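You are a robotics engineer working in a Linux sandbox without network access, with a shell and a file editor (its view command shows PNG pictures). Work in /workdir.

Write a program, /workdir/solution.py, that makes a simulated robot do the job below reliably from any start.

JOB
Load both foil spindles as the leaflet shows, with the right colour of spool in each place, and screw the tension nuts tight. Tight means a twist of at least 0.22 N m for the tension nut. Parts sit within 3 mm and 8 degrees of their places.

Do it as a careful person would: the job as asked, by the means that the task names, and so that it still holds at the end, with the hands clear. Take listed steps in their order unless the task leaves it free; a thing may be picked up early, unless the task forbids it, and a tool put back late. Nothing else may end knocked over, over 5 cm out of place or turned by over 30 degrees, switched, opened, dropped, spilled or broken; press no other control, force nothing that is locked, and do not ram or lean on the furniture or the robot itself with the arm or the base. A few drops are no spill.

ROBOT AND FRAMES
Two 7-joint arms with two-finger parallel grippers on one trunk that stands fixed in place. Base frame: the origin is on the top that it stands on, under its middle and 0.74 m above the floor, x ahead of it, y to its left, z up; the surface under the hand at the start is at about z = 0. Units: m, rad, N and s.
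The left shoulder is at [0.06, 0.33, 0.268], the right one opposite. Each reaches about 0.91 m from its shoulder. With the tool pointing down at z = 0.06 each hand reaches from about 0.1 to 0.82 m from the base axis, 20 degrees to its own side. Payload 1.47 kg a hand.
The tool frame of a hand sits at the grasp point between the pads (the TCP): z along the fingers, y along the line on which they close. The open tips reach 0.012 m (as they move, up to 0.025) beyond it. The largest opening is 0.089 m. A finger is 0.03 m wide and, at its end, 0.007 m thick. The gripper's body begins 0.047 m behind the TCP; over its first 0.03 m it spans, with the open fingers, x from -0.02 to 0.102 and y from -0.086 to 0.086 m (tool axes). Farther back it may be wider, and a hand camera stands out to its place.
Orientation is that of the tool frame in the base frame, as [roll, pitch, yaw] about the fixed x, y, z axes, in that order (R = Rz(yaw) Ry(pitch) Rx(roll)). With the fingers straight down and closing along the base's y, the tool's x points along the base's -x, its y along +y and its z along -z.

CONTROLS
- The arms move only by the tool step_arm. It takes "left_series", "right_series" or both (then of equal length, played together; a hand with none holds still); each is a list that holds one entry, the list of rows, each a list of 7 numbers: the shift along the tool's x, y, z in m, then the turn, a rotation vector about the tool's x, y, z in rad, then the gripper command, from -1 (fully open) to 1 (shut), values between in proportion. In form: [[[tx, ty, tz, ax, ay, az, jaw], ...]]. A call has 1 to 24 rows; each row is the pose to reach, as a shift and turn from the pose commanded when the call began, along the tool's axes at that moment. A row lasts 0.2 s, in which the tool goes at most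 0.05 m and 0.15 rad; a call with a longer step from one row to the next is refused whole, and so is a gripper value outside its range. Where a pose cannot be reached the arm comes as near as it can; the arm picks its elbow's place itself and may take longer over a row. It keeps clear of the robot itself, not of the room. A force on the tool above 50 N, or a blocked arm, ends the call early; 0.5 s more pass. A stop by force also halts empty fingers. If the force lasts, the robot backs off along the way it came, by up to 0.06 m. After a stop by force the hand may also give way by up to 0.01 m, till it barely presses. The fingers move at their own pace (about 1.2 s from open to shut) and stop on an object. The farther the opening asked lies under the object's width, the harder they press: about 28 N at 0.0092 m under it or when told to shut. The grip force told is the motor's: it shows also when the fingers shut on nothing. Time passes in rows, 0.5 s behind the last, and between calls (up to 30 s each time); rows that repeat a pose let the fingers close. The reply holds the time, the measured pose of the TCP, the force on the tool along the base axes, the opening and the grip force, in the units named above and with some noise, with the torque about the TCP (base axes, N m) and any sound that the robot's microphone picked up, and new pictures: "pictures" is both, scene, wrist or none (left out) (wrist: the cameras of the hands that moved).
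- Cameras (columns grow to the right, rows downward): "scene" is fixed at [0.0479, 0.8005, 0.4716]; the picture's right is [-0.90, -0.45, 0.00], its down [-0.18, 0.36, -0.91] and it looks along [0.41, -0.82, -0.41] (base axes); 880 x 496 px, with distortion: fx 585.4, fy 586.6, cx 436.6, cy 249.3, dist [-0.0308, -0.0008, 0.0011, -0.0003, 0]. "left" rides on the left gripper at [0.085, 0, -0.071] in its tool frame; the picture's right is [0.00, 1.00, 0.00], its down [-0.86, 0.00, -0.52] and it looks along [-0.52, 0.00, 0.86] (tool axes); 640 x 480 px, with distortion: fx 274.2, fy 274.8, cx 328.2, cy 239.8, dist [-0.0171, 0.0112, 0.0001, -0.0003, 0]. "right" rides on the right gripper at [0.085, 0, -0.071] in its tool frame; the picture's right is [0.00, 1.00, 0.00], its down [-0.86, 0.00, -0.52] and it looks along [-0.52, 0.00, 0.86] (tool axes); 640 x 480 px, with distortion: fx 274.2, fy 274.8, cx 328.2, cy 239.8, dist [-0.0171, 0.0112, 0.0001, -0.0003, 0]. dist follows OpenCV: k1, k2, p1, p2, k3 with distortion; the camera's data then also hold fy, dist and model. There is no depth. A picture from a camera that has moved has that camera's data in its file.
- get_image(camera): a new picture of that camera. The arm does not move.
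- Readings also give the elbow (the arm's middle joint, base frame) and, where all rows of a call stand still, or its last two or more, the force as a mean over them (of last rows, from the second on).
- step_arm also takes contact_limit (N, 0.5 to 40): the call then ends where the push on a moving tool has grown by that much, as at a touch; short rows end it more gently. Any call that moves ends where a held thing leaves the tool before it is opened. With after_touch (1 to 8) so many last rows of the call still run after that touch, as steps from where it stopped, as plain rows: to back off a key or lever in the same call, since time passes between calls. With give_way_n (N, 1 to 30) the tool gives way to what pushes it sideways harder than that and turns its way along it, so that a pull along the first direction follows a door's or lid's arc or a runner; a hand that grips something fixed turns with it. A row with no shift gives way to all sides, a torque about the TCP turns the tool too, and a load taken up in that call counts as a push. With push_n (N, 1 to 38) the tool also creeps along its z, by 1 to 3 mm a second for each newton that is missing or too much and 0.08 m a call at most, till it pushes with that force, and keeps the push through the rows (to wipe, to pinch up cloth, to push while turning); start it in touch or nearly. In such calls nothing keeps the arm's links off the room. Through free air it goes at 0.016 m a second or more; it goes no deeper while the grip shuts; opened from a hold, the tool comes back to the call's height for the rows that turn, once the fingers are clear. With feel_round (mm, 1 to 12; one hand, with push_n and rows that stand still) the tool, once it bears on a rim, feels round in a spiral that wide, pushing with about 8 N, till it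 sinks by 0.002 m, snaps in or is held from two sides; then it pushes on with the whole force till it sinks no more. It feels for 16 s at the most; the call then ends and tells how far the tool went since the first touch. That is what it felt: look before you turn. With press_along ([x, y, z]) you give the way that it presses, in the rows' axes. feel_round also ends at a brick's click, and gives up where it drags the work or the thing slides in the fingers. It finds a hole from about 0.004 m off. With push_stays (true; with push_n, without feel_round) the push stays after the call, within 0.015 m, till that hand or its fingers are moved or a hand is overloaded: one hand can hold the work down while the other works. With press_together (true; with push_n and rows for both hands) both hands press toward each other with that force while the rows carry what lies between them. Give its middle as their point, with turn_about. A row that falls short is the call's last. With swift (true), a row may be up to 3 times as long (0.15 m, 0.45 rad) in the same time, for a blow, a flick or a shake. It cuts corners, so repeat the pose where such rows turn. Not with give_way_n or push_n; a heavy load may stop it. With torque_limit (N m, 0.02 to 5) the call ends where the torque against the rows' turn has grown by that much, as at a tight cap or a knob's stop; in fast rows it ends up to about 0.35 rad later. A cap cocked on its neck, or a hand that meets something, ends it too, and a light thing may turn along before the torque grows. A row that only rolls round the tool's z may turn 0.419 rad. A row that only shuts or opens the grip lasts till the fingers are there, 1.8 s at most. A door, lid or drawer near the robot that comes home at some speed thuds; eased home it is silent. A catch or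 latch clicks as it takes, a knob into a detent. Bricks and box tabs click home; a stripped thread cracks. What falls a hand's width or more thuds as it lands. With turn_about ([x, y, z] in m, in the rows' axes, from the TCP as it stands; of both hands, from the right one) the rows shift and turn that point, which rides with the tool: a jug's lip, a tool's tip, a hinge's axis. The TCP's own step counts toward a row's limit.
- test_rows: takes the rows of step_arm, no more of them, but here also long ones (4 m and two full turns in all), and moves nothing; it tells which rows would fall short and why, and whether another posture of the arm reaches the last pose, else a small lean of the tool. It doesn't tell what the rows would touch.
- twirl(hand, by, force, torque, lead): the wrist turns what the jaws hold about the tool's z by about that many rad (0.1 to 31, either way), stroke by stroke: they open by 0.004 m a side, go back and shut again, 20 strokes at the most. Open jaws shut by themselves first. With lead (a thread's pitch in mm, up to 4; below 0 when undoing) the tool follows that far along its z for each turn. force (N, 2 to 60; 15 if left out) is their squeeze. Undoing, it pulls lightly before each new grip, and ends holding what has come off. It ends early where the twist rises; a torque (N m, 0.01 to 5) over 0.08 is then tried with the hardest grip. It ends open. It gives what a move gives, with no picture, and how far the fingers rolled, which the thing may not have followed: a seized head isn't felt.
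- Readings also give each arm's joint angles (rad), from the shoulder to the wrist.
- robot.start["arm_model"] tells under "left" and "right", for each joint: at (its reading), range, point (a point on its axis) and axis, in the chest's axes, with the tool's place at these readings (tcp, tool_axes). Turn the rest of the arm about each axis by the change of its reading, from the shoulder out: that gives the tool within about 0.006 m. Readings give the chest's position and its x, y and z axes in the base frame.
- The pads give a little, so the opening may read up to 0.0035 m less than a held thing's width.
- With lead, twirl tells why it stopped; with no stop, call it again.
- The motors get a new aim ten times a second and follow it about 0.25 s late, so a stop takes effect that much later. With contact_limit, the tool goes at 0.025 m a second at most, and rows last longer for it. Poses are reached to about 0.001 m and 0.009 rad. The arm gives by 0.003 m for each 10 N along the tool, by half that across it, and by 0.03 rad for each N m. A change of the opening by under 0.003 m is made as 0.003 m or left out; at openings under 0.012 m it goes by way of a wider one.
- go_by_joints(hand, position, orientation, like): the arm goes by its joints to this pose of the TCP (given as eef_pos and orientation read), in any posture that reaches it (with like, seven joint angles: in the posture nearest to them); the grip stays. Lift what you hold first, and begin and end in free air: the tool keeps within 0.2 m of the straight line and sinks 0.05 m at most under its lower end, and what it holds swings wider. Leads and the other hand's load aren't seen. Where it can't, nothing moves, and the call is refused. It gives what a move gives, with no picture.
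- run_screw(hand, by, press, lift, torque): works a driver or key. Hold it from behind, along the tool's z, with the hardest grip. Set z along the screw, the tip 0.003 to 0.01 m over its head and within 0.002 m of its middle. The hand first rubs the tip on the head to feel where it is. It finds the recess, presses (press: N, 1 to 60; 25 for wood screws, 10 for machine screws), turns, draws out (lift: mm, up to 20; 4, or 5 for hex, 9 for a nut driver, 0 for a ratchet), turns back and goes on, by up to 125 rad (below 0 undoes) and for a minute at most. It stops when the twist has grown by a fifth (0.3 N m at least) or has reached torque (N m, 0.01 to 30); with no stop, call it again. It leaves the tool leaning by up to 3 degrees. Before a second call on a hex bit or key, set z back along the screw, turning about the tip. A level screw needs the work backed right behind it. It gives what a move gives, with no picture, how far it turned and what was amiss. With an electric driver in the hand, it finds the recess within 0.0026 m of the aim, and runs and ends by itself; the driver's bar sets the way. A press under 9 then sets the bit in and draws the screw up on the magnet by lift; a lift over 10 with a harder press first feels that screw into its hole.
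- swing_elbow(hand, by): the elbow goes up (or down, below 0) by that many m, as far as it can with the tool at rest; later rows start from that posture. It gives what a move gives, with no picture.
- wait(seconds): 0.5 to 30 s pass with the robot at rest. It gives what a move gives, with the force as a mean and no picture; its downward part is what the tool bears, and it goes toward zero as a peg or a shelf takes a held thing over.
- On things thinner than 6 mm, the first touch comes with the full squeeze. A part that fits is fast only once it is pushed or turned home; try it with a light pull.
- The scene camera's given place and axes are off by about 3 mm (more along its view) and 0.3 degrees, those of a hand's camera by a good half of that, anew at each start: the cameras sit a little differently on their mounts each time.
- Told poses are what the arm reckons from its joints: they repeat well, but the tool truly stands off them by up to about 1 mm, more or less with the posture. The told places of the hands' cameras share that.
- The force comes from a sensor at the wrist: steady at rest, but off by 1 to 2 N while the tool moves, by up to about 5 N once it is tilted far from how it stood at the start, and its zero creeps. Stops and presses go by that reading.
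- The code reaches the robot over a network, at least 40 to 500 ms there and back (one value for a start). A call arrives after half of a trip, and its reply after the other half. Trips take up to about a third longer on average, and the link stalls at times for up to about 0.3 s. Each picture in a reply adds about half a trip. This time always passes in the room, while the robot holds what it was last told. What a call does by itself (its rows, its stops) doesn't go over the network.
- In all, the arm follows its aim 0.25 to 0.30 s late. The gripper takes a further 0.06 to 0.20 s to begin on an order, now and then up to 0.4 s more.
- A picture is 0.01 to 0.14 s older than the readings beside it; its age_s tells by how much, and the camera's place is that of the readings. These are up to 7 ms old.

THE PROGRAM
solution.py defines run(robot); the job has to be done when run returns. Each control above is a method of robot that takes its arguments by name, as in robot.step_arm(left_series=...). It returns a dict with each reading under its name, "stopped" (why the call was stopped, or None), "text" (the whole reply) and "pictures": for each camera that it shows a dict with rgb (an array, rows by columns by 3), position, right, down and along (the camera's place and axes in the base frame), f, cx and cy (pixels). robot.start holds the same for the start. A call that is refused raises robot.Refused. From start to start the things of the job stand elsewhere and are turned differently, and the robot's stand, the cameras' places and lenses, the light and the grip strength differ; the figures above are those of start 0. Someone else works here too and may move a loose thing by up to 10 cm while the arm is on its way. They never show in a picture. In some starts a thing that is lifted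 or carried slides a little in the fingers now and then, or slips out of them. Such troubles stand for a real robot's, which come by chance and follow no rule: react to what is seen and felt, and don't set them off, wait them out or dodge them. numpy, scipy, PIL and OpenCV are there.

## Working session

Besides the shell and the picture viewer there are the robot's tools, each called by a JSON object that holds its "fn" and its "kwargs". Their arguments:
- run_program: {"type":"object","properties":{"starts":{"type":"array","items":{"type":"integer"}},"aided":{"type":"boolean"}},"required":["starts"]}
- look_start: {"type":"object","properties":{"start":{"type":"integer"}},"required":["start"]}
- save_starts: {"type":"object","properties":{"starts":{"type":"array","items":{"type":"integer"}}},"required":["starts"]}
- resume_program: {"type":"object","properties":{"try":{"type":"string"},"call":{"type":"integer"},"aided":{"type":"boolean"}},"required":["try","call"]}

Start 0 reads:
time_s: 0.0
left_eef_pos: [0.4432, 0.1313, 0.276]
left_orientation: [3.142, 0.0, 3.142]
left_contact_force: [0.0, 0.0, 0.0]
left_moment: [0.0, 0.0, 0.0]
left_gripper_width: 0.0888
left_grip_force: 0.0
left_joint angles: [0.778, -0.161, -0.281, 2.068, -0.047, 1.227, -2.625]
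left_elbow: [0.0718, 0.3382, 0.565]
right_eef_pos: [0.4107, -0.2136, 0.3133]
right_orientation: [3.142, 0.0, 3.141]
right_contact_force: [0.0, 0.0, 0.0]
right_moment: [0.0, 0.0, 0.0]
right_gripper_width: 0.0888
right_grip_force: 0.1
right_joint angles: [1.379, -0.6, -0.805, 2.145, -0.424, 1.452, -2.417]
right_elbow: [0.071, -0.4701, 0.53]
chest position: [0.0001, -0.0, 0.2679]
chest axes: [[1.0, 0.0004, 0.0], [-0.0004, 1.0, 0.0], [0.0, 0.0, 1.0]]
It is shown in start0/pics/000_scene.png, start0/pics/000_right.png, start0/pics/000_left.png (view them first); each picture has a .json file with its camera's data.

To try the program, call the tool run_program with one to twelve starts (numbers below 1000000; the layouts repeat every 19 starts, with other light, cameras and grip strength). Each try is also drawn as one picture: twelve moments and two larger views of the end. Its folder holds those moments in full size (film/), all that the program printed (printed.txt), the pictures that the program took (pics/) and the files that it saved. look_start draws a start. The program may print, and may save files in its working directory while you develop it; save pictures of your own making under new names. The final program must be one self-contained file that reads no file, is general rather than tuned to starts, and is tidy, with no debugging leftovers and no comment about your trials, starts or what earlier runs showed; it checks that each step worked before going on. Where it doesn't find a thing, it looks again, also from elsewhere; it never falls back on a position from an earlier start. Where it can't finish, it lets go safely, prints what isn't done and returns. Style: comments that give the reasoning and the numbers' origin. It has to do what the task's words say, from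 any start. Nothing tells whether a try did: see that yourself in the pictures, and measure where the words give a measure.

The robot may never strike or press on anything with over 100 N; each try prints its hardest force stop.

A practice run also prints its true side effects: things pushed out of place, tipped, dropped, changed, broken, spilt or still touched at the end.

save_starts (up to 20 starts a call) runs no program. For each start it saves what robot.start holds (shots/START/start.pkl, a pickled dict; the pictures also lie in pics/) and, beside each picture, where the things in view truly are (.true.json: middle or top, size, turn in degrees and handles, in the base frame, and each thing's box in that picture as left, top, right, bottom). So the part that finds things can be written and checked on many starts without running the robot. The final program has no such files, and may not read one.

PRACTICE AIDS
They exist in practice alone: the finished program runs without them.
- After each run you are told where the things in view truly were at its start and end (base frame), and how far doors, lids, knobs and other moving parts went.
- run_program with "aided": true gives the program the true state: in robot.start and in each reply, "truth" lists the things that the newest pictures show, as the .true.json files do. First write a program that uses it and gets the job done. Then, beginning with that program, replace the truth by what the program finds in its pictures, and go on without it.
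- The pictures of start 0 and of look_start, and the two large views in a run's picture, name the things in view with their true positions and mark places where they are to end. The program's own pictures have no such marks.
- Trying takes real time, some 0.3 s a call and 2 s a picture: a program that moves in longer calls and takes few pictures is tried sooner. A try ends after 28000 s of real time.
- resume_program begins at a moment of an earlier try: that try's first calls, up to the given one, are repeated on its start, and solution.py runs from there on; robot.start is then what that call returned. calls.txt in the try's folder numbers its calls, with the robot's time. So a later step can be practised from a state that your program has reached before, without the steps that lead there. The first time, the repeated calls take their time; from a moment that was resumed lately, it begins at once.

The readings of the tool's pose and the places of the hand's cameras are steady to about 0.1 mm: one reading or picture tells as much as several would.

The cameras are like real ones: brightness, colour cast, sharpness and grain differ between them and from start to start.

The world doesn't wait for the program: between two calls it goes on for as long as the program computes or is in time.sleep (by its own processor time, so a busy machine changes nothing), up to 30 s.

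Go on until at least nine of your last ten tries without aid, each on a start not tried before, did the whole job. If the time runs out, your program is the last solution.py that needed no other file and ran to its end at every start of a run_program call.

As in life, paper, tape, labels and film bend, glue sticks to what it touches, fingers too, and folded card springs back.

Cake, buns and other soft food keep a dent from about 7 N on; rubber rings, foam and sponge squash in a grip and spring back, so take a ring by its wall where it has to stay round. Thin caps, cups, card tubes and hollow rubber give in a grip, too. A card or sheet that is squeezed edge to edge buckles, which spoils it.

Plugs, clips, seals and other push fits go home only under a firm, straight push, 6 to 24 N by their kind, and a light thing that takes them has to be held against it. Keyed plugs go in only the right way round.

```bash
cd /workdir; ls -laR . | head -50; cat start0/pics/*.json; nproc; free -g; python3 -c "import cv2, numpy, scipy; print(cv2.__version__, numpy.__version__, scipy.__version__)"
```

```text
.:
total 16
drwxr-xr-x  4 agent agent 4096 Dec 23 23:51 .
drwxr-xr-x 22 root  root  4096 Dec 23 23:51 ..
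drwxr-xr-x  2 agent agent 4096 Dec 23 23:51 pics
drwxr-xr-x  3 agent agent 4096 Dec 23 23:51 start0

./pics:
total 8
drwxr-xr-x 2 agent agent 4096 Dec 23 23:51 .
drwxr-xr-x 4 agent agent 4096 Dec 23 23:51 ..

./start0:
total 12
drwxr-xr-x 3 agent agent 4096 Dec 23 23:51 .
drwxr-xr-x 4 agent agent 4096 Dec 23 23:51 ..
drwxr-xr-x 2 agent agent 4096 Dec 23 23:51 pics

./start0/pics:
total 1324
drwxr-xr-x 2 agent agent   4096 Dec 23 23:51 .
drwxr-xr-x 3 agent agent   4096 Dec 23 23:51 ..
-rw-r--r-- 1 agent agent    276 Jan  1  1970 000_left.json
-rw-r--r-- 1 agent agent 454944 Jan  1  1970 000_left.png
-rw-r--r-- 1 agent agent    274 Jan  1  1970 000_right.json
-rw-r--r-- 1 agent agent 335167 Jan  1  1970 000_right.png
-rw-r--r-- 1 agent agent    278 Jan  1  1970 000_scene.json
-rw-r--r-- 1 agent agent 538759 Jan  1  1970 000_scene.png
{"position": [0.3602, 0.1315, 0.3475], "right": [-0.0001, 1.0, -0.0034], "down": [0.8556, 0.0018, 0.5176], "along": [0.5176, -0.0028, -0.8556], "f": 274.2, "cx": 328.2, "cy": 239.8, "fy": 274.8, "dist": [-0.0171, 0.0112, 0.0001, -0.0003, 0], "model": "radial", "age_s": 0.046}{"position": [0.327, -0.2142, 0.3843], "right": [0.0001, 1.0, -0.0034], "down": [0.8552, 0.0017, 0.5183], "along": [0.5183, -0.003, -0.8552], "f": 274.2, "cx": 328.2, "cy": 239.8, "fy": 274.8, "dist": [-0.0171, 0.0112, 0.0001, -0.0003, 0], "model": "radial", "age_s": 0.031}{"position": [0.0479, 0.8005, 0.4716], "right": [-0.8953, -0.4454, 0.0], "down": [-0.1809, 0.3637, -0.9138], "along": [0.407, -0.8182, -0.4062], "f": 585.4, "cx": 436.6, "cy": 249.3, "fy": 586.6, "dist": [-0.0308, -0.0008, 0.0011, -0.0003, 0], "model": "radial", "age_s": 0.074}2
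               total        used        free      shared  buff/cache   available
Mem:               3           0           3           0           0           3
Swap:              0           0           0
4.12.0 2.3.5 1.16.1
```

View /workdir/start0/pics/000_scene.png

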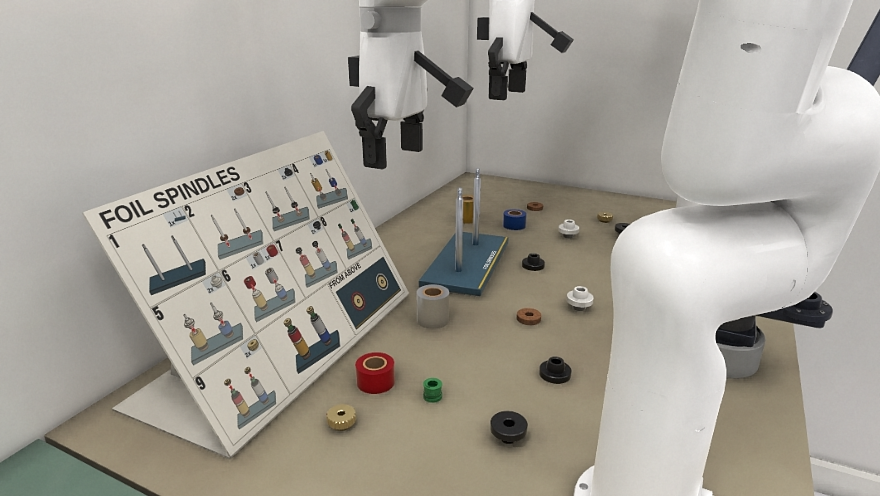

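View /workdir/start0/pics/000_right.png

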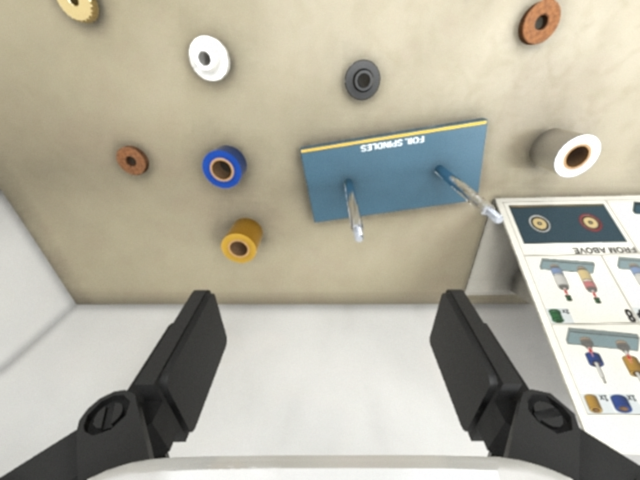

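View /workdir/start0/pics/000_left.png

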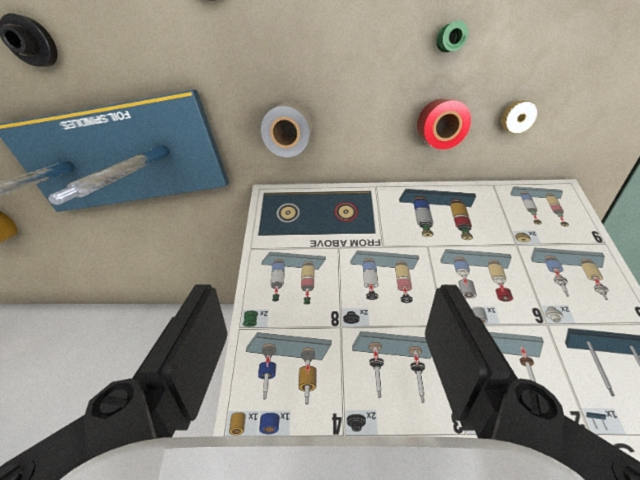

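{"fn": "save_starts", "kwargs": {"starts": [0,1,2,3,4,5,6,7,8,9,10,11,12,13,14,15,16,17,18,19]}}

```text
shots/0: start.pkl, 
shots/1: start.pkl, pics/000_scene.true.json, pics/000_right.true.json, pics/000_left.true.json
shots/2: start.pkl, pics/000_scene.true.json, pics/000_right.true.json, pics/000_left.true.json
shots/3: start.pkl, pics/000_scene.true.json, pics/000_right.true.json, pics/000_left.true.json
shots/4: start.pkl, 
shots/5: start.pkl, pics/000_scene.true.json, pics/000_right.true.json, pics/000_left.true.json
shots/6: start.pkl, pics/000_scene.true.json, pics/000_right.true.json, pics/000_left.true.json
shots/7: start.pkl, 
shots/8: start.pkl, 
shots/9: start.pkl, 
shots/10: start.pkl, pics/000_scene.true.json, pics/000_right.true.json, pics/000_left.true.json
shots/11: start.pkl, pics/000_scene.true.json, pics/000_right.true.json, pics/000_left.true.json
shots/12: start.pkl, 
shots/13: start.pkl, 
shots/14: start.pkl, 
shots/15: start.pkl, 
shots/16: start.pkl, pics/000_scene.true.json, pics/000_right.true.json, pics/000_left.true.json
shots/17: start.pkl, pics/000_scene.true.json, pics/000_right.true.json, pics/000_left.true.json
shots/18: start.pkl, 
shots/19: start.pkl, 
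```

{"fn": "look_start", "kwargs": {"start": 1}}

```text
time_s: 0.0
left_eef_pos: [0.461, 0.474, 0.2873]
left_orientation: [3.141, -0.002, -3.14]
left_contact_force: [0.0, 0.0, 0.0]
left_moment: [0.0, 0.0, 0.0]
left_gripper_width: 0.0888
left_grip_force: 0.0
left_joint angles: [-1.127, -0.236, 0.71, 2.054, 0.161, 1.272, 2.663]
left_elbow: [0.078, 0.2878, 0.5619]
right_eef_pos: [0.3882, -0.0533, 0.2823]
right_orientation: [-3.142, 0.0, -3.142]
right_contact_force: [0.0, 0.0, 0.0]
right_moment: [0.0, 0.0, 0.0]
right_gripper_width: 0.0888
right_grip_force: 0.1
right_joint angles: [0.628, -0.166, 0.066, 2.063, 0.012, 1.243, -2.452]
right_elbow: [0.0609, -0.325, 0.566]
chest position: [0.0002, -0.0001, 0.268]
chest axes: [[1.0, 0.0004, 0.0], [-0.0004, 1.0, 0.0], [0.0, 0.0, 1.0]]
pictures: runs/002_start1/pics/000_scene.png, runs/002_start1/pics/000_right.png, runs/002_start1/pics/000_left.png
```

```bash
cd /workdir; ls -R shots/0 shots/1 runs; cat shots/1/pics/000_scene.true.json; python3 -c "
import pickle
d=pickle.load(open('shots/1/start.pkl','rb'))
for k,v in d.items():
    if k=='pictures':
        for c,p in v.items(): print(c,{a:(b.shape if hasattr(b,'shape') else b) for a,b in p.items()})
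    else: print(k,repr(v))
"
```

```text
runs:
002_start1

runs/002_start1:
pics

runs/002_start1/pics:
000_left.json
000_left.png
000_right.json
000_right.png
000_scene.json
000_scene.png

shots/0:
pics
start.pkl

shots/0/pics:
000_left.json
000_left.png
000_right.json
000_right.png
000_scene.json
000_scene.png

shots/1:
pics
start.pkl

shots/1/pics:
000_left.json
000_left.png
000_left.true.json
000_right.json
000_right.png
000_right.true.json
000_scene.json
000_scene.png
000_scene.true.json
{"time_s": 0.0, "things": [{"name": "spindle stand", "centre": [0.219, 0.065, 0.085], "size": [0.24, 0.11, 0.169], "yaw": -158.0, "tilt": 0, "foot_top_z": [0.0, 0.169], "box": [413, 222, 502, 291]}, {"name": "brake disc", "centre": [0.134, 0.459, 0.005], "size": [0.038, 0.038, 0.01], "yaw": 4.0, "tilt": 0, "foot_top_z": [0.0, 0.01], "box": [379, 334, 397, 346]}, {"name": "end cone", "centre": [-0.02, 0.211, 0.011], "size": [0.042, 0.042, 0.022], "yaw": 89.0, "tilt": 0, "foot_top_z": [0.0, 0.022], "box": [497, 310, 514, 324]}, {"name": "wide foil spool", "centre": [0.263, -0.204, 0.025], "size": [0.05, 0.05, 0.05], "yaw": 15.0, "tilt": 0, "foot_top_z": [0.0, 0.05], "box": [484, 233, 501, 253]}, {"name": "double cone", "centre": [0.319, 0.402, 0.017], "size": [0.042, 0.042, 0.034], "yaw": 122.0, "tilt": 0, "foot_top_z": [0.0, 0.034], "box": [335, 299, 353, 314]}, {"name": "narrow foil spool", "centre": [0.231, 0.343, 0.015], "size": [0.05, 0.05, 0.03], "yaw": 119.0, "tilt": 0, "foot_top_z": [0.0, 0.03], "box": [377, 298, 398, 318]}, {"name": "end cone", "centre": [0.209, 0.266, 0.011], "size": [0.042, 0.042, 0.022], "yaw": -97.0, "tilt": 180, "foot_top_z": [0.0, 0.022], "box": [406, 294, 423, 307]}, {"name": "tension spring", "centre": [0.316, 0.331, 0.01], "size": [0.024, 0.024, 0.02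], "yaw": 169.0, "tilt": 0, "foot_top_z": [0.0, 0.02], "box": [360, 295, 370, 305]}, {"name": "brake disc", "centre": [0.424, -0.017, 0.005], "size": [0.038, 0.038, 0.01], "yaw": 24.0, "tilt": 0, "foot_top_z": [0.0, 0.01], "box": [408, 252, 421, 259]}, {"name": "end cone", "centre": [0.172, -0.123, 0.011], "size": [0.042, 0.042, 0.022], "yaw": -82.0, "tilt": 0, "foot_top_z": [0.0, 0.022], "box": [497, 256, 512, 267]}, {"name": "narrow foil spool", "centre": [0.361, -0.25, 0.015], "size": [0.05, 0.05, 0.03], "yaw": -59.0, "tilt": 0, "foot_top_z": [0.0, 0.03], "box": [472, 230, 477, 244]}, {"name": "wide foil spool", "centre": [0.28, 0.218, 0.025], "size": [0.05, 0.05, 0.05], "yaw": -172.0, "tilt": 0, "foot_top_z": [0.0, 0.05], "box": [394, 272, 414, 296]}, {"name": "tension spring", "centre": [0.253, -0.106, 0.01], "size": [0.024, 0.024, 0.02], "yaw": 0.0, "tilt": 0, "foot_top_z": [0.0, 0.02], "box": [474, 253, 483, 261]}, {"name": "spindle leaflet", "centre": [0.473, 0.325, 0.133], "size": [0.42, 0.193, 0.265], "yaw": -93.0, "tilt": 0, "foot_top_z": [0.0, 0.265], "box": [231, 174, 400, 326]}, {"name": "white coupling", "centre": [0.207, 0.665, 0.009], "size": [0.017, 0.017, 0.05], "yaw": -90.0, "tilt": 90, "foot_top_z": [0.0, 0.017], "box": [286, 361, 305, 374]}]}stopped None
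text 'time_s: 0.0\nleft_eef_pos: [0.461, 0.474, 0.2873]\nleft_orientation: [3.141, -0.002, -3.14]\nleft_contact_force: [0.0, 0.0, 0.0]\nleft_moment: [0.0, 0.0, 0.0]\nleft_gripper_width: 0.0888\nleft_grip_force: 0.0\nleft_joint angles: [-1.127, -0.236, 0.71, 2.054, 0.161, 1.272, 2.663]\nleft_elbow: [0.078, 0.2878, 0.5619]\nright_eef_pos: [0.3882, -0.0533, 0.2823]\nright_orientation: [-3.142, 0.0, -3.142]\nright_contact_force: [0.0, 0.0, 0.0]\nright_moment: [0.0, 0.0, 0.0]\nright_gripper_width: 0.0888\nright_grip_force: 0.1\nright_joint angles: [0.628, -0.166, 0.066, 2.063, 0.012, 1.243, -2.452]\nright_elbow: [0.0609, -0.325, 0.566]\nchest position: [0.0002, -0.0001, 0.268]\nchest axes: [[1.0, 0.0004, 0.0], [-0.0004, 1.0, 0.0], [0.0, 0.0, 1.0]]'
time_s 0.0
left_eef_pos [0.461, 0.474, 0.2873]
left_orientation [3.141, -0.002, -3.14]
left_contact_force [0.0, 0.0, 0.0]
left_moment [0.0, 0.0, 0.0]
left_gripper_width 0.0888
left_grip_force 0.0
left_joint angles [-1.127, -0.236, 0.71, 2.054, 0.161, 1.272, 2.663]
left_elbow [0.078, 0.2878, 0.5619]
right_eef_pos [0.3882, -0.0533, 0.2823]
right_orientation [-3.142, 0.0, -3.142]
right_contact_force [0.0, 0.0, 0.0]
right_moment [0.0, 0.0, 0.0]
right_gripper_width 0.0888
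right_grip_force 0.1
right_joint angles [0.628, -0.166, 0.066, 2.063, 0.012, 1.243, -2.452]
right_elbow [0.0609, -0.325, 0.566]
chest position [0.0002, -0.0001, 0.268]
chest axes [[1.0, 0.0004, 0.0], [-0.0004, 1.0, 0.0], [0.0, 0.0, 1.0]]
scene {'position': (3,), 'right': (3,), 'down': (3,), 'along': (3,), 'f': 646.8, 'cx': 436.6, 'cy': 249.3, 'fy': 648.1, 'dist': (5,), 'model': 'radial', 'age_s': 0.041, 'rgb': (496, 880, 3)}
right {'position': (3,), 'right': (3,), 'down': (3,), 'along': (3,), 'f': 274.2, 'cx': 328.2, 'cy': 239.8, 'fy': 274.8, 'dist': (5,), 'model': 'radial', 'age_s': 0.014, 'rgb': (480, 640, 3)}
left {'position': (3,), 'right': (3,), 'down': (3,), 'along': (3,), 'f': 274.2, 'cx': 328.2, 'cy': 239.8, 'fy': 274.8, 'dist': (5,), 'model': 'radial', 'age_s': 0.031, 'rgb': (480, 640, 3)}
arm_model {'left': {'at': [-1.12818, -0.23632, 0.70983, 2.05478, 0.16022, 1.272, 2.66355], 'range': [[-3.05433, 3.05433], [-2.02458, 2.05949], [-3.05433, 3.05433], [-0.05236, 3.15905], [-3.05433, 3.05433], [-1.65806, 3.10669], [-3.05433, 3.05433]], 'point': [[0.06, 0.33, 0.0], [0.06, 0.33, 0.0], [0.0306, 0.268, 0.2849], [0.0781, 0.2883, 0.2942], [0.3941, 0.4389, 0.2662], [0.3941, 0.4389, 0.2662], [0.4614, 0.4739, 0.1691]], 'axis': [[0.0, 0.0, -1.0], [-0.9036, 0.4284, 0.0], [0.1003, 0.2116, -0.9722], [-0.414, 0.8974, 0.1526], [-0.8475, -0.4412, 0.2952], [-0.4617, 0.887, 0.0002], [0.0009, 0.0003, 1.0]], 'slides': [False, False, False, False, False, False, False], 'tcp': [0.4613, 0.4739, 0.0193], 'tool_axes': [[-1.0, -0.0018, 0.0009], [-0.0018, 1.0, -0.0003], [-0.0009, -0.0003, -1.0]]}, 'right': {'at': [0.62867, -0.16511, 0.06632, 2.0628, 0.01169, 1.24355, -2.45131], 'range': [[-3.05433, 3.05433], [-2.02458, 2.05949], [-3.05433, 3.05433], [-0.05236, 3.15905], [-3.05433, 3.05433],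 [-1.65806, 3.10669], [-3.05433, 3.05433]], 'point': [[0.06, -0.33, 0.0], [0.06, -0.33, 0.0], [0.0211, -0.3583, 0.2891], [0.0608, -0.3251, 0.2977], [0.3295, -0.102, 0.2609], [0.3295, -0.102, 0.2609], [0.3881, -0.0536, 0.1639]], 'axis': [[0.0, 0.0, 1.0], [-0.5881, 0.8088, 0.0], [-0.1329, -0.0966, 0.9864], [-0.6397, 0.7686, -0.0109], [0.73, 0.6031, -0.3215], [-0.6368, 0.771, 0.0002], [-0.0001, 0.0002, -1.0]], 'slides': [False, False, False, False, False, False, False], 'tcp': [0.388, -0.0536, 0.0141], 'tool_axes': [[-1.0, -0.0001, 0.0001], [-0.0001, 1.0, 0.0002], [-0.0001, 0.0002, -1.0]]}}
```

View /workdir/runs/002_start1/pics/000_scene.png

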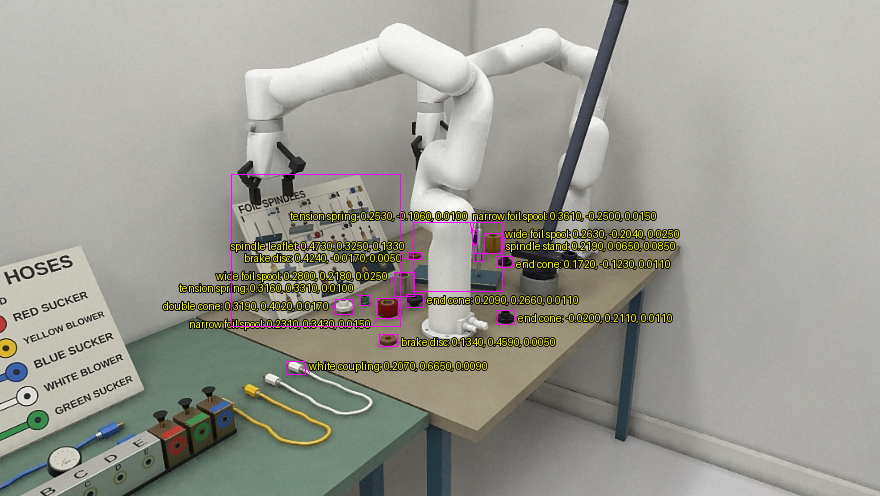

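```bash
cd /workdir; mkdir -p dev; cat > dev/summ.py <<'E'
import json,glob,pickle,numpy as np,os
for s in range(20):
    d=pickle.load(open(f'shots/{s}/start.pkl','rb'))
    p=d['pictures']['scene']
    print('==',s,'L',d['left_eef_pos'],'R',d['right_eef_pos'],'scene',np.round(p['position'],2),np.round(p['along'],2),p['f'], d['arm_model']['left']['point'][0], d['chest position'])
    seen={}
    for f in glob.glob(f'shots/{s}/pics/*.true.json'):
        for t in json.load(open(f))['things']:
            seen[(t['name'],tuple(t['centre']))]=t
    if s in (1,2,3,5):
      for k in sorted(seen):
        t=seen[k]; print('   ',t['name'],t['centre'],t['size'],t['yaw'],t['tilt'],{a:b for a,b in t.items() if a not in('name','centre','size','yaw','tilt','box','foot_top_z')} or '')
E
python3 dev/summ.py
python3 -c "
import cv2,numpy as np
for k in range(2):
    ims=[cv2.resize(cv2.imread(f'shots/{s}/pics/000_scene.png'),(587,331),interpolation=cv2.INTER_AREA) for s in range(2+k*9,11+k*9)]
    cv2.imwrite(f'dev/m{k}.png',np.vstack([np.hstack(ims[i*3:i*3+3]) for i in range(3)]))
"
```

```text
== 0 L [0.4432, 0.1313, 0.276] R [0.4107, -0.2136, 0.3133] scene [0.05 0.8  0.47] [ 0.41 -0.82 -0.41] 585.4 [0.06, 0.33, 0.0] [0.0001, -0.0, 0.2679]
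== 1 L [0.461, 0.474, 0.2873] R [0.3882, -0.0533, 0.2823] scene [-0.69  1.44  0.65] [ 0.55 -0.77 -0.32] 646.8 [0.06, 0.33, 0.0] [0.0002, -0.0001, 0.268]
    brake disc [0.134, 0.459, 0.005] [0.038, 0.038, 0.01] 4.0 0 
    brake disc [0.424, -0.017, 0.005] [0.038, 0.038, 0.01] 24.0 0 
    double cone [0.319, 0.402, 0.017] [0.042, 0.042, 0.034] 122.0 0 
    end cone [-0.02, 0.211, 0.011] [0.042, 0.042, 0.022] 89.0 0 
    end cone [0.172, -0.123, 0.011] [0.042, 0.042, 0.022] -82.0 0 
    end cone [0.209, 0.266, 0.011] [0.042, 0.042, 0.022] -97.0 180 
    narrow foil spool [0.231, 0.343, 0.015] [0.05, 0.05, 0.03] 119.0 0 
    narrow foil spool [0.361, -0.25, 0.015] [0.05, 0.05, 0.03] -59.0 0 
    spindle leaflet [0.473, 0.325, 0.133] [0.42, 0.193, 0.265] -93.0 0 
    spindle stand [0.219, 0.065, 0.085] [0.24, 0.11, 0.169] -158.0 0 
    tension spring [0.253, -0.106, 0.01] [0.024, 0.024, 0.02] 0.0 0 
    tension spring [0.316, 0.331, 0.01] [0.024, 0.024, 0.02] 169.0 0 
    white coupling [0.207, 0.665, 0.009] [0.017, 0.017, 0.05] -90.0 90 
    wide foil spool [0.263, -0.204, 0.025] [0.05, 0.05, 0.05] 15.0 0 
    wide foil spool [0.28, 0.218, 0.025] [0.05, 0.05, 0.05] -172.0 0 
== 2 L [0.4213, 0.1917, 0.2959] R [0.4404, -0.1405, 0.281] scene [0.09 0.86 0.53] [ 0.35 -0.81 -0.47] 569.6 [0.06, 0.33, 0.0] [-0.0001, 0.0001, 0.2681]
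    brake disc [0.325, 0.015, 0.005] [0.038, 0.038, 0.01] -164.0 0 
    brake disc [0.36, 0.343, 0.005] [0.038, 0.038, 0.01] -30.0 0 
    double cone [0.291, 0.084, 0.017] [0.042, 0.042, 0.034] -24.0 0 
    double cone [0.497, -0.325, 0.017] [0.042, 0.042, 0.034] -152.0 0 
    end cone [0.159, 0.043, 0.011] [0.042, 0.042, 0.022] -55.0 0 
    end cone [0.217, 0.179, 0.011] [0.042, 0.042, 0.022] -72.0 180 
    end cone [0.241, -0.261, 0.011] [0.042, 0.042, 0.022] -93.0 180 
    end cone [0.358, -0.284, 0.011] [0.042, 0.042, 0.022] -9.0 0 
    narrow foil spool [0.311, 0.211, 0.015] [0.05, 0.05, 0.03] -163.0 0 
    narrow foil spool [0.429, -0.238, 0.015] [0.05, 0.05, 0.03] -19.0 0 
    spindle stand [0.444, -0.035, 0.085] [0.24, 0.11, 0.169] -86.0 0 
    tension nut [0.257, 0.368, 0.008] [0.034, 0.034, 0.016] 121.0 0 
    tension spring [0.203, -0.338, 0.01] [0.024, 0.024, 0.02] -94.0 0 
    tension spring [0.415, 0.173, 0.01] [0.024, 0.024, 0.02] 36.0 0 
    wide foil spool [0.553, -0.209, 0.025] [0.05, 0.05, 0.05] 108.0 0 
    wide foil spool [0.576, 0.052, 0.025] [0.05, 0.05, 0.05] 17.0 0 
== 3 L [0.5273, 0.0855, 0.3503] R [0.3832, -0.2591, 0.343] scene [-0.1  -0.02  0.79] [ 0.44 -0.11 -0.89] 378.8 [0.06, 0.33, 0.0] [-0.0002, 0.0001, 0.2681]
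    brake disc [0.335, -0.495, 0.005] [0.038, 0.038, 0.01] 18.0 0 
    brake disc [0.426, -0.142, 0.005] [0.038, 0.038, 0.01] -164.0 0 
    double cone [0.122, 0.094, 0.017] [0.042, 0.042, 0.034] -81.0 0 
    double cone [0.414, -0.271, 0.017] [0.042, 0.042, 0.034] 119.0 0 
    end cone [0.144, -0.028, 0.011] [0.042, 0.042, 0.022] -146.0 0 
    end cone [0.212, 0.214, 0.011] [0.042, 0.042, 0.022] -114.0 180 
    end cone [0.276, -0.323, 0.011] [0.042, 0.042, 0.022] -10.0 0 
    narrow foil spool [0.304, 0.197, 0.015] [0.05, 0.05, 0.03] 174.0 0 
    narrow foil spool [0.376, -0.39, 0.015] [0.05, 0.05, 0.03] -41.0 0 
    spindle stand [0.167, -0.144, 0.085] [0.24, 0.11, 0.169] 8.0 0 
    tension nut [0.255, -0.454, 0.008] [0.034, 0.034, 0.016] -98.0 0 
    tension nut [0.285, 0.299, 0.008] [0.034, 0.034, 0.016] 40.0 0 
    tension spring [0.478, -0.077, 0.01] [0.024, 0.024, 0.02] 52.0 0 
    tension spring [0.518, -0.154, 0.01] [0.024, 0.024, 0.02] 169.0 0 
    wide foil spool [0.328, 0.102, 0.025] [0.05, 0.05, 0.05] -176.0 0 
    wide foil spool [0.507, -0.286, 0.025] [0.05, 0.05, 0.05] -103.0 0 
== 4 L [0.369, 0.1309, 0.3528] R [0.3714, -0.276, 0.3524] scene [0.11 0.89 0.4 ] [ 0.3  -0.9  -0.33] 621.4 [0.06, 0.33, 0.0] [-0.0001, -0.0001, 0.2681]
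== 5 L [0.3322, 0.3664, 0.3523] R [0.387, 0.0587, 0.2783] scene [0.09 0.8  0.86] [ 0.28 -0.55 -0.79] 637.3 [0.06, 0.33, 0.0] [-0.0002, -0.0001, 0.2679]
    brake disc [0.225, -0.25, 0.005] [0.038, 0.038, 0.01] 136.0 0 
    brake disc [0.243, 0.242, 0.005] [0.038, 0.038, 0.01] 143.0 0 
    double cone [0.182, 0.381, 0.017] [0.042, 0.042, 0.034] 78.0 0 
    end cone [0.128, -0.125, 0.011] [0.042, 0.042, 0.022] -101.0 180 
    end cone [0.211, 0.056, 0.011] [0.042, 0.042, 0.022] -176.0 0 
    end cone [0.227, 0.13, 0.011] [0.042, 0.042, 0.022] -117.0 0 
    end cone [0.234, 0.463, 0.011] [0.042, 0.042, 0.022] -119.0 180 
    narrow foil spool [0.36, 0.327, 0.015] [0.05, 0.05, 0.03] -107.0 0 
    narrow foil spool [0.564, -0.12, 0.015] [0.05, 0.05, 0.03] 89.0 0 
    spindle stand [0.44, 0.099, 0.085] [0.24, 0.11, 0.169] 166.0 0 
    tension nut [0.304, 0.462, 0.008] [0.034, 0.034, 0.016] -156.0 0 
    tension nut [0.335, -0.1, 0.008] [0.034, 0.034, 0.016] 135.0 0 
    tension spring [0.392, 0.451, 0.01] [0.024, 0.024, 0.02] 169.0 0 
    tension spring [0.412, -0.038, 0.01] [0.024, 0.024, 0.02] -8.0 0 
    wide foil spool [0.349, 0.238, 0.025] [0.05, 0.05, 0.05] 146.0 0 
    wide foil spool [0.459, -0.095, 0.025] [0.05, 0.05, 0.05] 178.0 0 
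== 6 L [0.3879, 0.0537, 0.3245] R [0.4658, -0.4219, 0.2698] scene [-0.09 -0.01  0.8 ] [ 0.55 -0.09 -0.83] 348.8 [0.06, 0.33, 0.0] [-0.0001, -0.0001, 0.2681]
== 7 L [0.5483, 0.0857, 0.356] R [0.3829, -0.2606, 0.3508] scene [ 0.01 -0.16  1.07] [ 0.31  0.1  -0.94] 519.1 [0.06, 0.33, 0.0] [-0.0002, -0.0, 0.2678]
== 8 L [0.4514, 0.1038, 0.2463] R [0.3637, -0.2866, 0.3436] scene [ 0.03 -0.14  1.06] [ 0.33  0.05 -0.94] 646.8 [0.06, 0.33, 0.0] [0.0001, -0.0002, 0.2679]
== 9 L [0.4134, 0.2092, 0.3054] R [0.4407, -0.1421, 0.282] scene [-0.03  0.91  0.68] [ 0.31 -0.75 -0.58] 566.9 [0.06, 0.33, 0.0] [0.0002, -0.0002, 0.268]
== 10 L [0.3735, 0.1172, 0.2977] R [0.4054, -0.2234, 0.2914] scene [0.61 0.71 0.7 ] [-0.31 -0.71 -0.63] 627.0 [0.06, 0.33, 0.0] [0.0, -0.0, 0.2679]
== 11 L [0.4286, 0.338, 0.2794] R [0.4507, -0.1037, 0.2782] scene [0.22 0.97 0.57] [ 0.21 -0.84 -0.5 ] 547.8 [0.06, 0.33, 0.0] [0.0, 0.0001, 0.2679]
== 12 L [0.3447, 0.1857, 0.3392] R [0.3831, -0.0815, 0.3363] scene [0.1  0.78 0.8 ] [ 0.39 -0.58 -0.72] 535.8 [0.06, 0.33, 0.0] [0.0001, 0.0001, 0.2678]
== 13 L [0.4459, 0.1242, 0.2832] R [0.382, -0.2602, 0.2847] scene [-0.02  0.01  1.09] [ 0.32 -0.05 -0.95] 527.3 [0.06, 0.33, 0.0] [0.0002, -0.0, 0.2682]
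== 14 L [0.4017, 0.3514, 0.326] R [0.4612, -0.0373, 0.2723] scene [0.1  0.92 0.56] [ 0.32 -0.83 -0.47] 645.5 [0.06, 0.33, 0.0] [0.0, 0.0001, 0.2679]
== 15 L [0.3831, 0.081, 0.3373] R [0.4159, -0.335, 0.2797] scene [0.17 0.72 0.69] [ 0.26 -0.73 -0.63] 540.8 [0.06, 0.33, 0.0] [-0.0002, 0.0001, 0.268]
== 16 L [0.413, 0.2098, 0.2797] R [0.3834, -0.0822, 0.3413] scene [0.19 0.93 0.46] [ 0.24 -0.89 -0.4 ] 646.8 [0.06, 0.33, 0.0] [0.0001, 0.0, 0.2681]
== 17 L [0.3778, 0.1034, 0.3083] R [0.4523, -0.348, 0.2965] scene [-0.04 -0.09  1.1 ] [ 0.25  0.09 -0.96] 541.9 [0.06, 0.33, 0.0] [-0.0, 0.0, 0.268]
== 18 L [0.4148, 0.4219, 0.2913] R [0.3869, 0.0576, 0.3142] scene [-0.04  0.93  0.66] [ 0.34 -0.75 -0.56] 610.6 [0.06, 0.33, 0.0] [0.0001, 0.0001, 0.2679]
== 19 L [0.4171, 0.2007, 0.2687] R [0.4055, -0.2227, 0.2937] scene [0.12 0.79 0.54] [ 0.27 -0.83 -0.48] 565.7 [0.06, 0.33, 0.0] [0.0, -0.0002, 0.2681]
```

View /workdir/dev/m0.png

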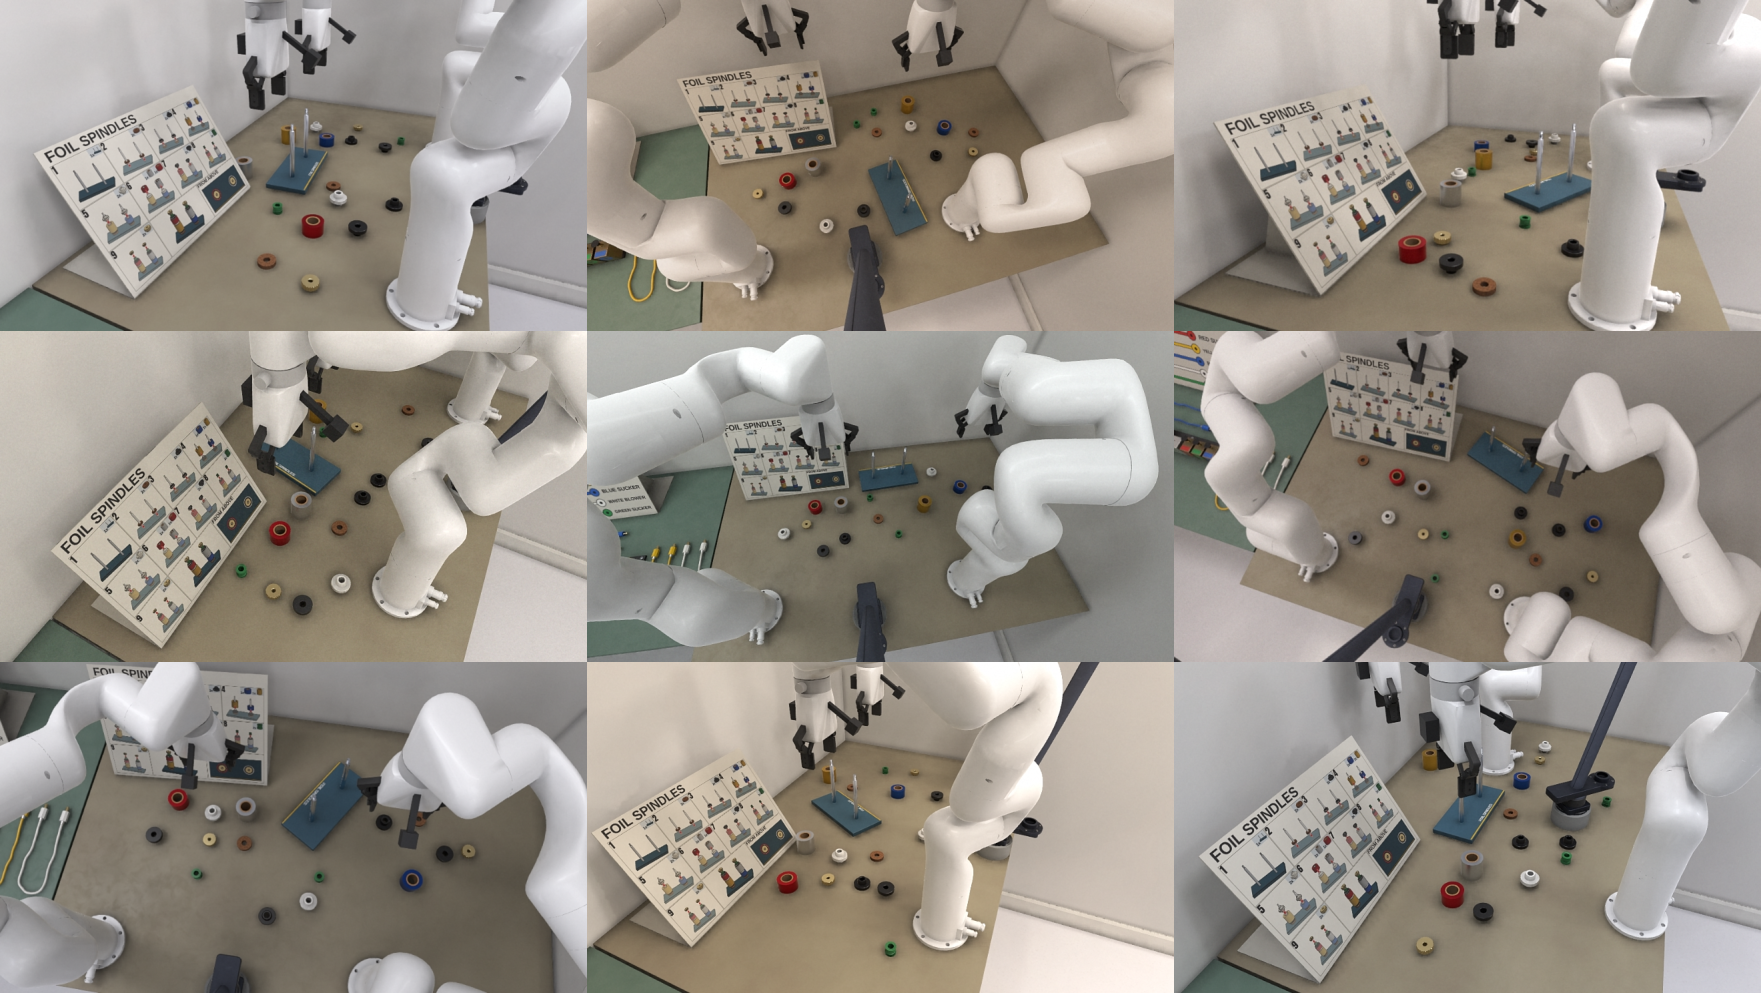

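View /workdir/dev/m1.png

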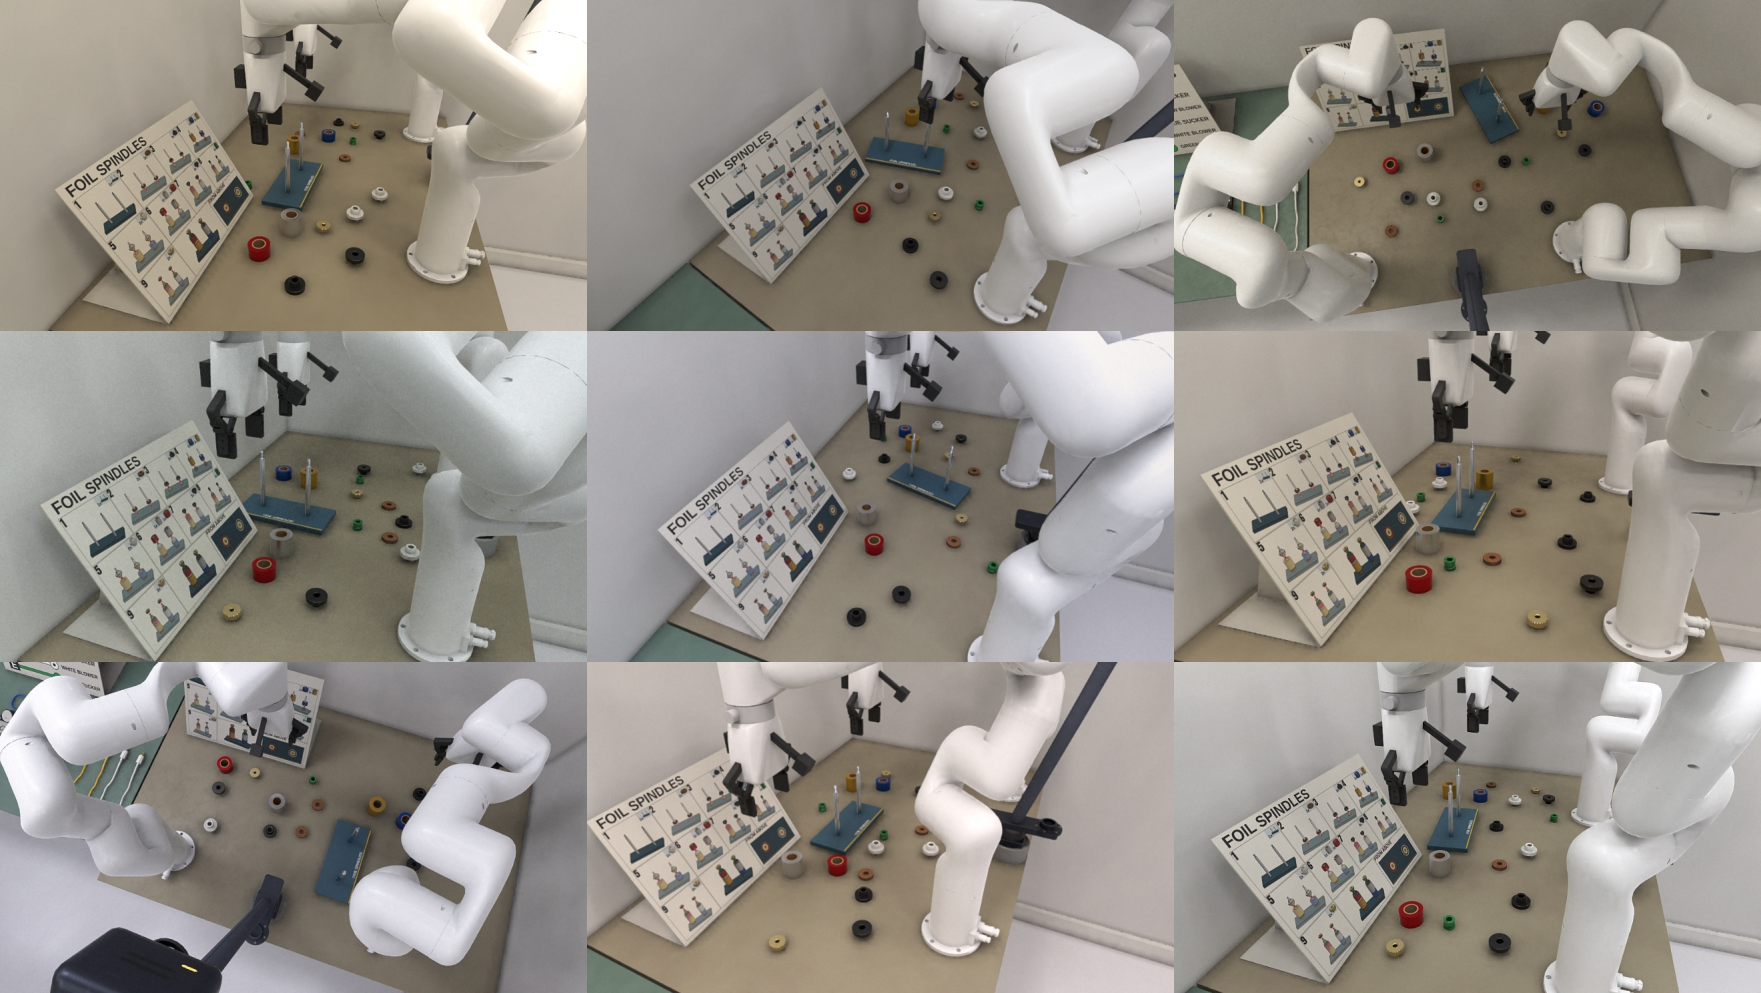

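```bash
cd /workdir; python3 -c "
import cv2,numpy as np
im=cv2.imread('shots/0/pics/000_scene.png')
src=np.float32([[84,212],[324,131],[408,296],[231,456]])
dst=np.float32([[0,0],[1260,0],[1260,950],[0,950]])
H=cv2.getPerspectiveTransform(src,dst)
cv2.imwrite('dev/leaf0.png',cv2.warpPerspective(im,H,(1260,950),flags=cv2.INTER_CUBIC))
"
cat > dev/summ2.py <<'E'
import json,glob,pickle,numpy as np,os
for s in range(20):
    seen={}
    for f in glob.glob(f'shots/{s}/pics/*.true.json'):
        for t in json.load(open(f))['things']:
            seen[(t['name'],tuple(t['centre']))]=t
    for k in sorted(seen):
        t=seen[k]
        if t['name'].startswith('spindle') or t['name'] not in ('brake disc','double cone','end cone','narrow foil spool','wide foil spool','tension nut','tension spring'):
            print(s,t['name'],t['centre'],t['size'],t['yaw'],t['tilt'])
E
python3 dev/summ2.py
```

```text
1 spindle leaflet [0.473, 0.325, 0.133] [0.42, 0.193, 0.265] -93.0 0
1 spindle stand [0.219, 0.065, 0.085] [0.24, 0.11, 0.169] -158.0 0
1 white coupling [0.207, 0.665, 0.009] [0.017, 0.017, 0.05] -90.0 90
2 spindle stand [0.444, -0.035, 0.085] [0.24, 0.11, 0.169] -86.0 0
3 spindle stand [0.167, -0.144, 0.085] [0.24, 0.11, 0.169] 8.0 0
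5 spindle stand [0.44, 0.099, 0.085] [0.24, 0.11, 0.169] 166.0 0
6 spindle leaflet [0.584, 0.232, 0.133] [0.42, 0.193, 0.265] -90.0 0
6 spindle stand [0.518, -0.146, 0.085] [0.24, 0.11, 0.169] 92.0 0
10 spindle leaflet [0.61, 0.011, 0.133] [0.42, 0.193, 0.265] -134.0 0
10 spindle stand [0.231, -0.129, 0.085] [0.24, 0.11, 0.169] -138.0 0
11 spindle stand [0.429, 0.107, 0.085] [0.24, 0.11, 0.169] -94.0 0
16 spindle stand [0.453, -0.035, 0.085] [0.24, 0.11, 0.169] -90.0 0
17 spindle stand [0.198, -0.172, 0.085] [0.24, 0.11, 0.169] 0.0 0
```

View /workdir/dev/leaf0.png

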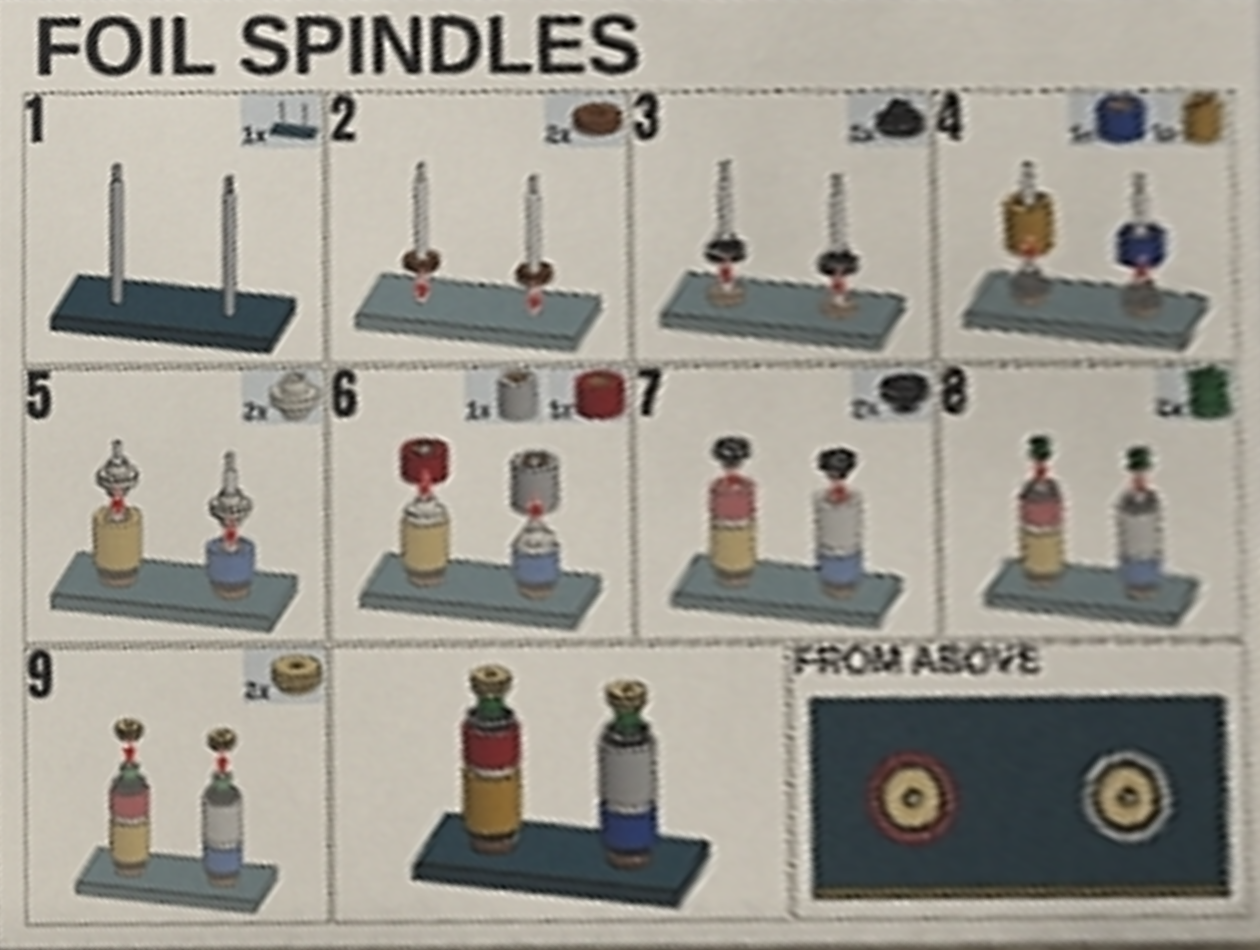

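```bash
cd /workdir; cat > dev/lib0.py <<'E'
import numpy as np, pickle, json
from scipy.spatial.transform import Rotation as Rot
def Rof(r,h): return Rot.from_euler('xyz',r[h+'_orientation']).as_matrix()
def frame(az,tilt):
    # az: direction of tool +x (camera side) in plan; tilt>0 leans the wrist to the camera side
    c,s=np.cos(az),np.sin(az)
    R0=np.array([[c,s,0],[s,-c,0],[0,0,-1.]])
    return R0@Rot.from_rotvec([0,-tilt,0]).as_matrix()
class B:
    def __init__(s,robot):
        s.r=robot; s.last=robot.start; s.jaw={'left':-1,'right':-1}
    def pose(s,h): return np.array(s.last[h+'_eef_pos']),Rof(s.last,h)
    def move(s,h,p=None,R=None,jaw=None,pics=None,v=0.04,w=0.13,hold=0,**kw):
        p0,R0=s.pose(h)
        p=p0 if p is None else np.array(p,float); R=R0 if R is None else R
        if jaw is not None: s.jaw[h]=jaw
        rv=Rot.from_matrix(R0.T@R).as_rotvec()
        n=int(max(1,np.ceil(np.linalg.norm(p-p0)/v),np.ceil(np.linalg.norm(rv)/w)))
        P=[(p0+(p-p0)*i/n,R0@Rot.from_rotvec(rv*i/n).as_matrix()) for i in range(1,n+1)]
        P+=[P[-1]]*hold
        while P:
            c,P=P[:24],P[24:]
            rows=[[*(R0.T@(a-p0)),*Rot.from_matrix(R0.T@b).as_rotvec(),s.jaw[h]] for a,b in c]
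            k=dict(kw); k[h+'_series']=[[[float(x) for x in r] for r in rows]]
            if pics and not P: k['pictures']=pics
            s.last=s.r.step_arm(**k)
            p0,R0=c[-1]
            if s.last['stopped']: print('stopped',s.last['stopped']); break
        return s.last
E
cat dev/lib0.py > solution.py; cat >> solution.py <<'E'
def run(robot):
    b=B(robot)
    print(json.dumps(robot.start.get('truth'))[:1500])
    print(robot.start.keys())
    cam=robot.start['pictures']['scene']
    P=np.array([0.27,0.47,0.24])
    d=P-cam['position']; az=np.arctan2(d[1],d[0])
    b.move('left',[0.35,0.3,0.33])
    r=b.move('left',P,frame(az-np.pi/2,0),pics='both',hold=2); print(r['text'])
    r=b.move('left',jaw=0.1,pics='both',hold=2); print(r['text'])
    r=b.move('left',P,frame(az+np.pi,0),pics='scene',hold=2)
    r=b.move('left',jaw=-1,pics='scene',hold=2)
    r=b.move('left',jaw=1,pics='both',hold=2); print(r['text'])
    # right camera looks at left gripper from the side
    b.move('left',[0.36,0.15,0.30],frame(np.pi,0),jaw=0.1)
    def look(h,campos,target,pics='wrist'):
        d=np.array(target)-np.array(campos); az=np.arctan2(-d[1],-d[0])
        t=np.arctan2(np.hypot(d[0],d[1]),-d[2])-np.radians(31.2)
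        R=frame(az,t); p=np.array(campos)-R@[0.085,0,-0.071]
        return b.move(h,p,R,pics=pics,hold=2)
    r=look('right',[0.36,-0.13,0.40],[0.36,0.15,0.36],'both'); print(r['text'])
    for a in (np.pi/2,):
        b.move('left',[0.36,0.15,0.30],frame(np.pi+a,0)); robot.get_image(camera='right')
        b.move('left',jaw=-1); robot.get_image(camera='right')
        r=b.move('left',jaw=1); robot.get_image(camera='right'); print(r['text'])
E
```

```text
(no output)
```

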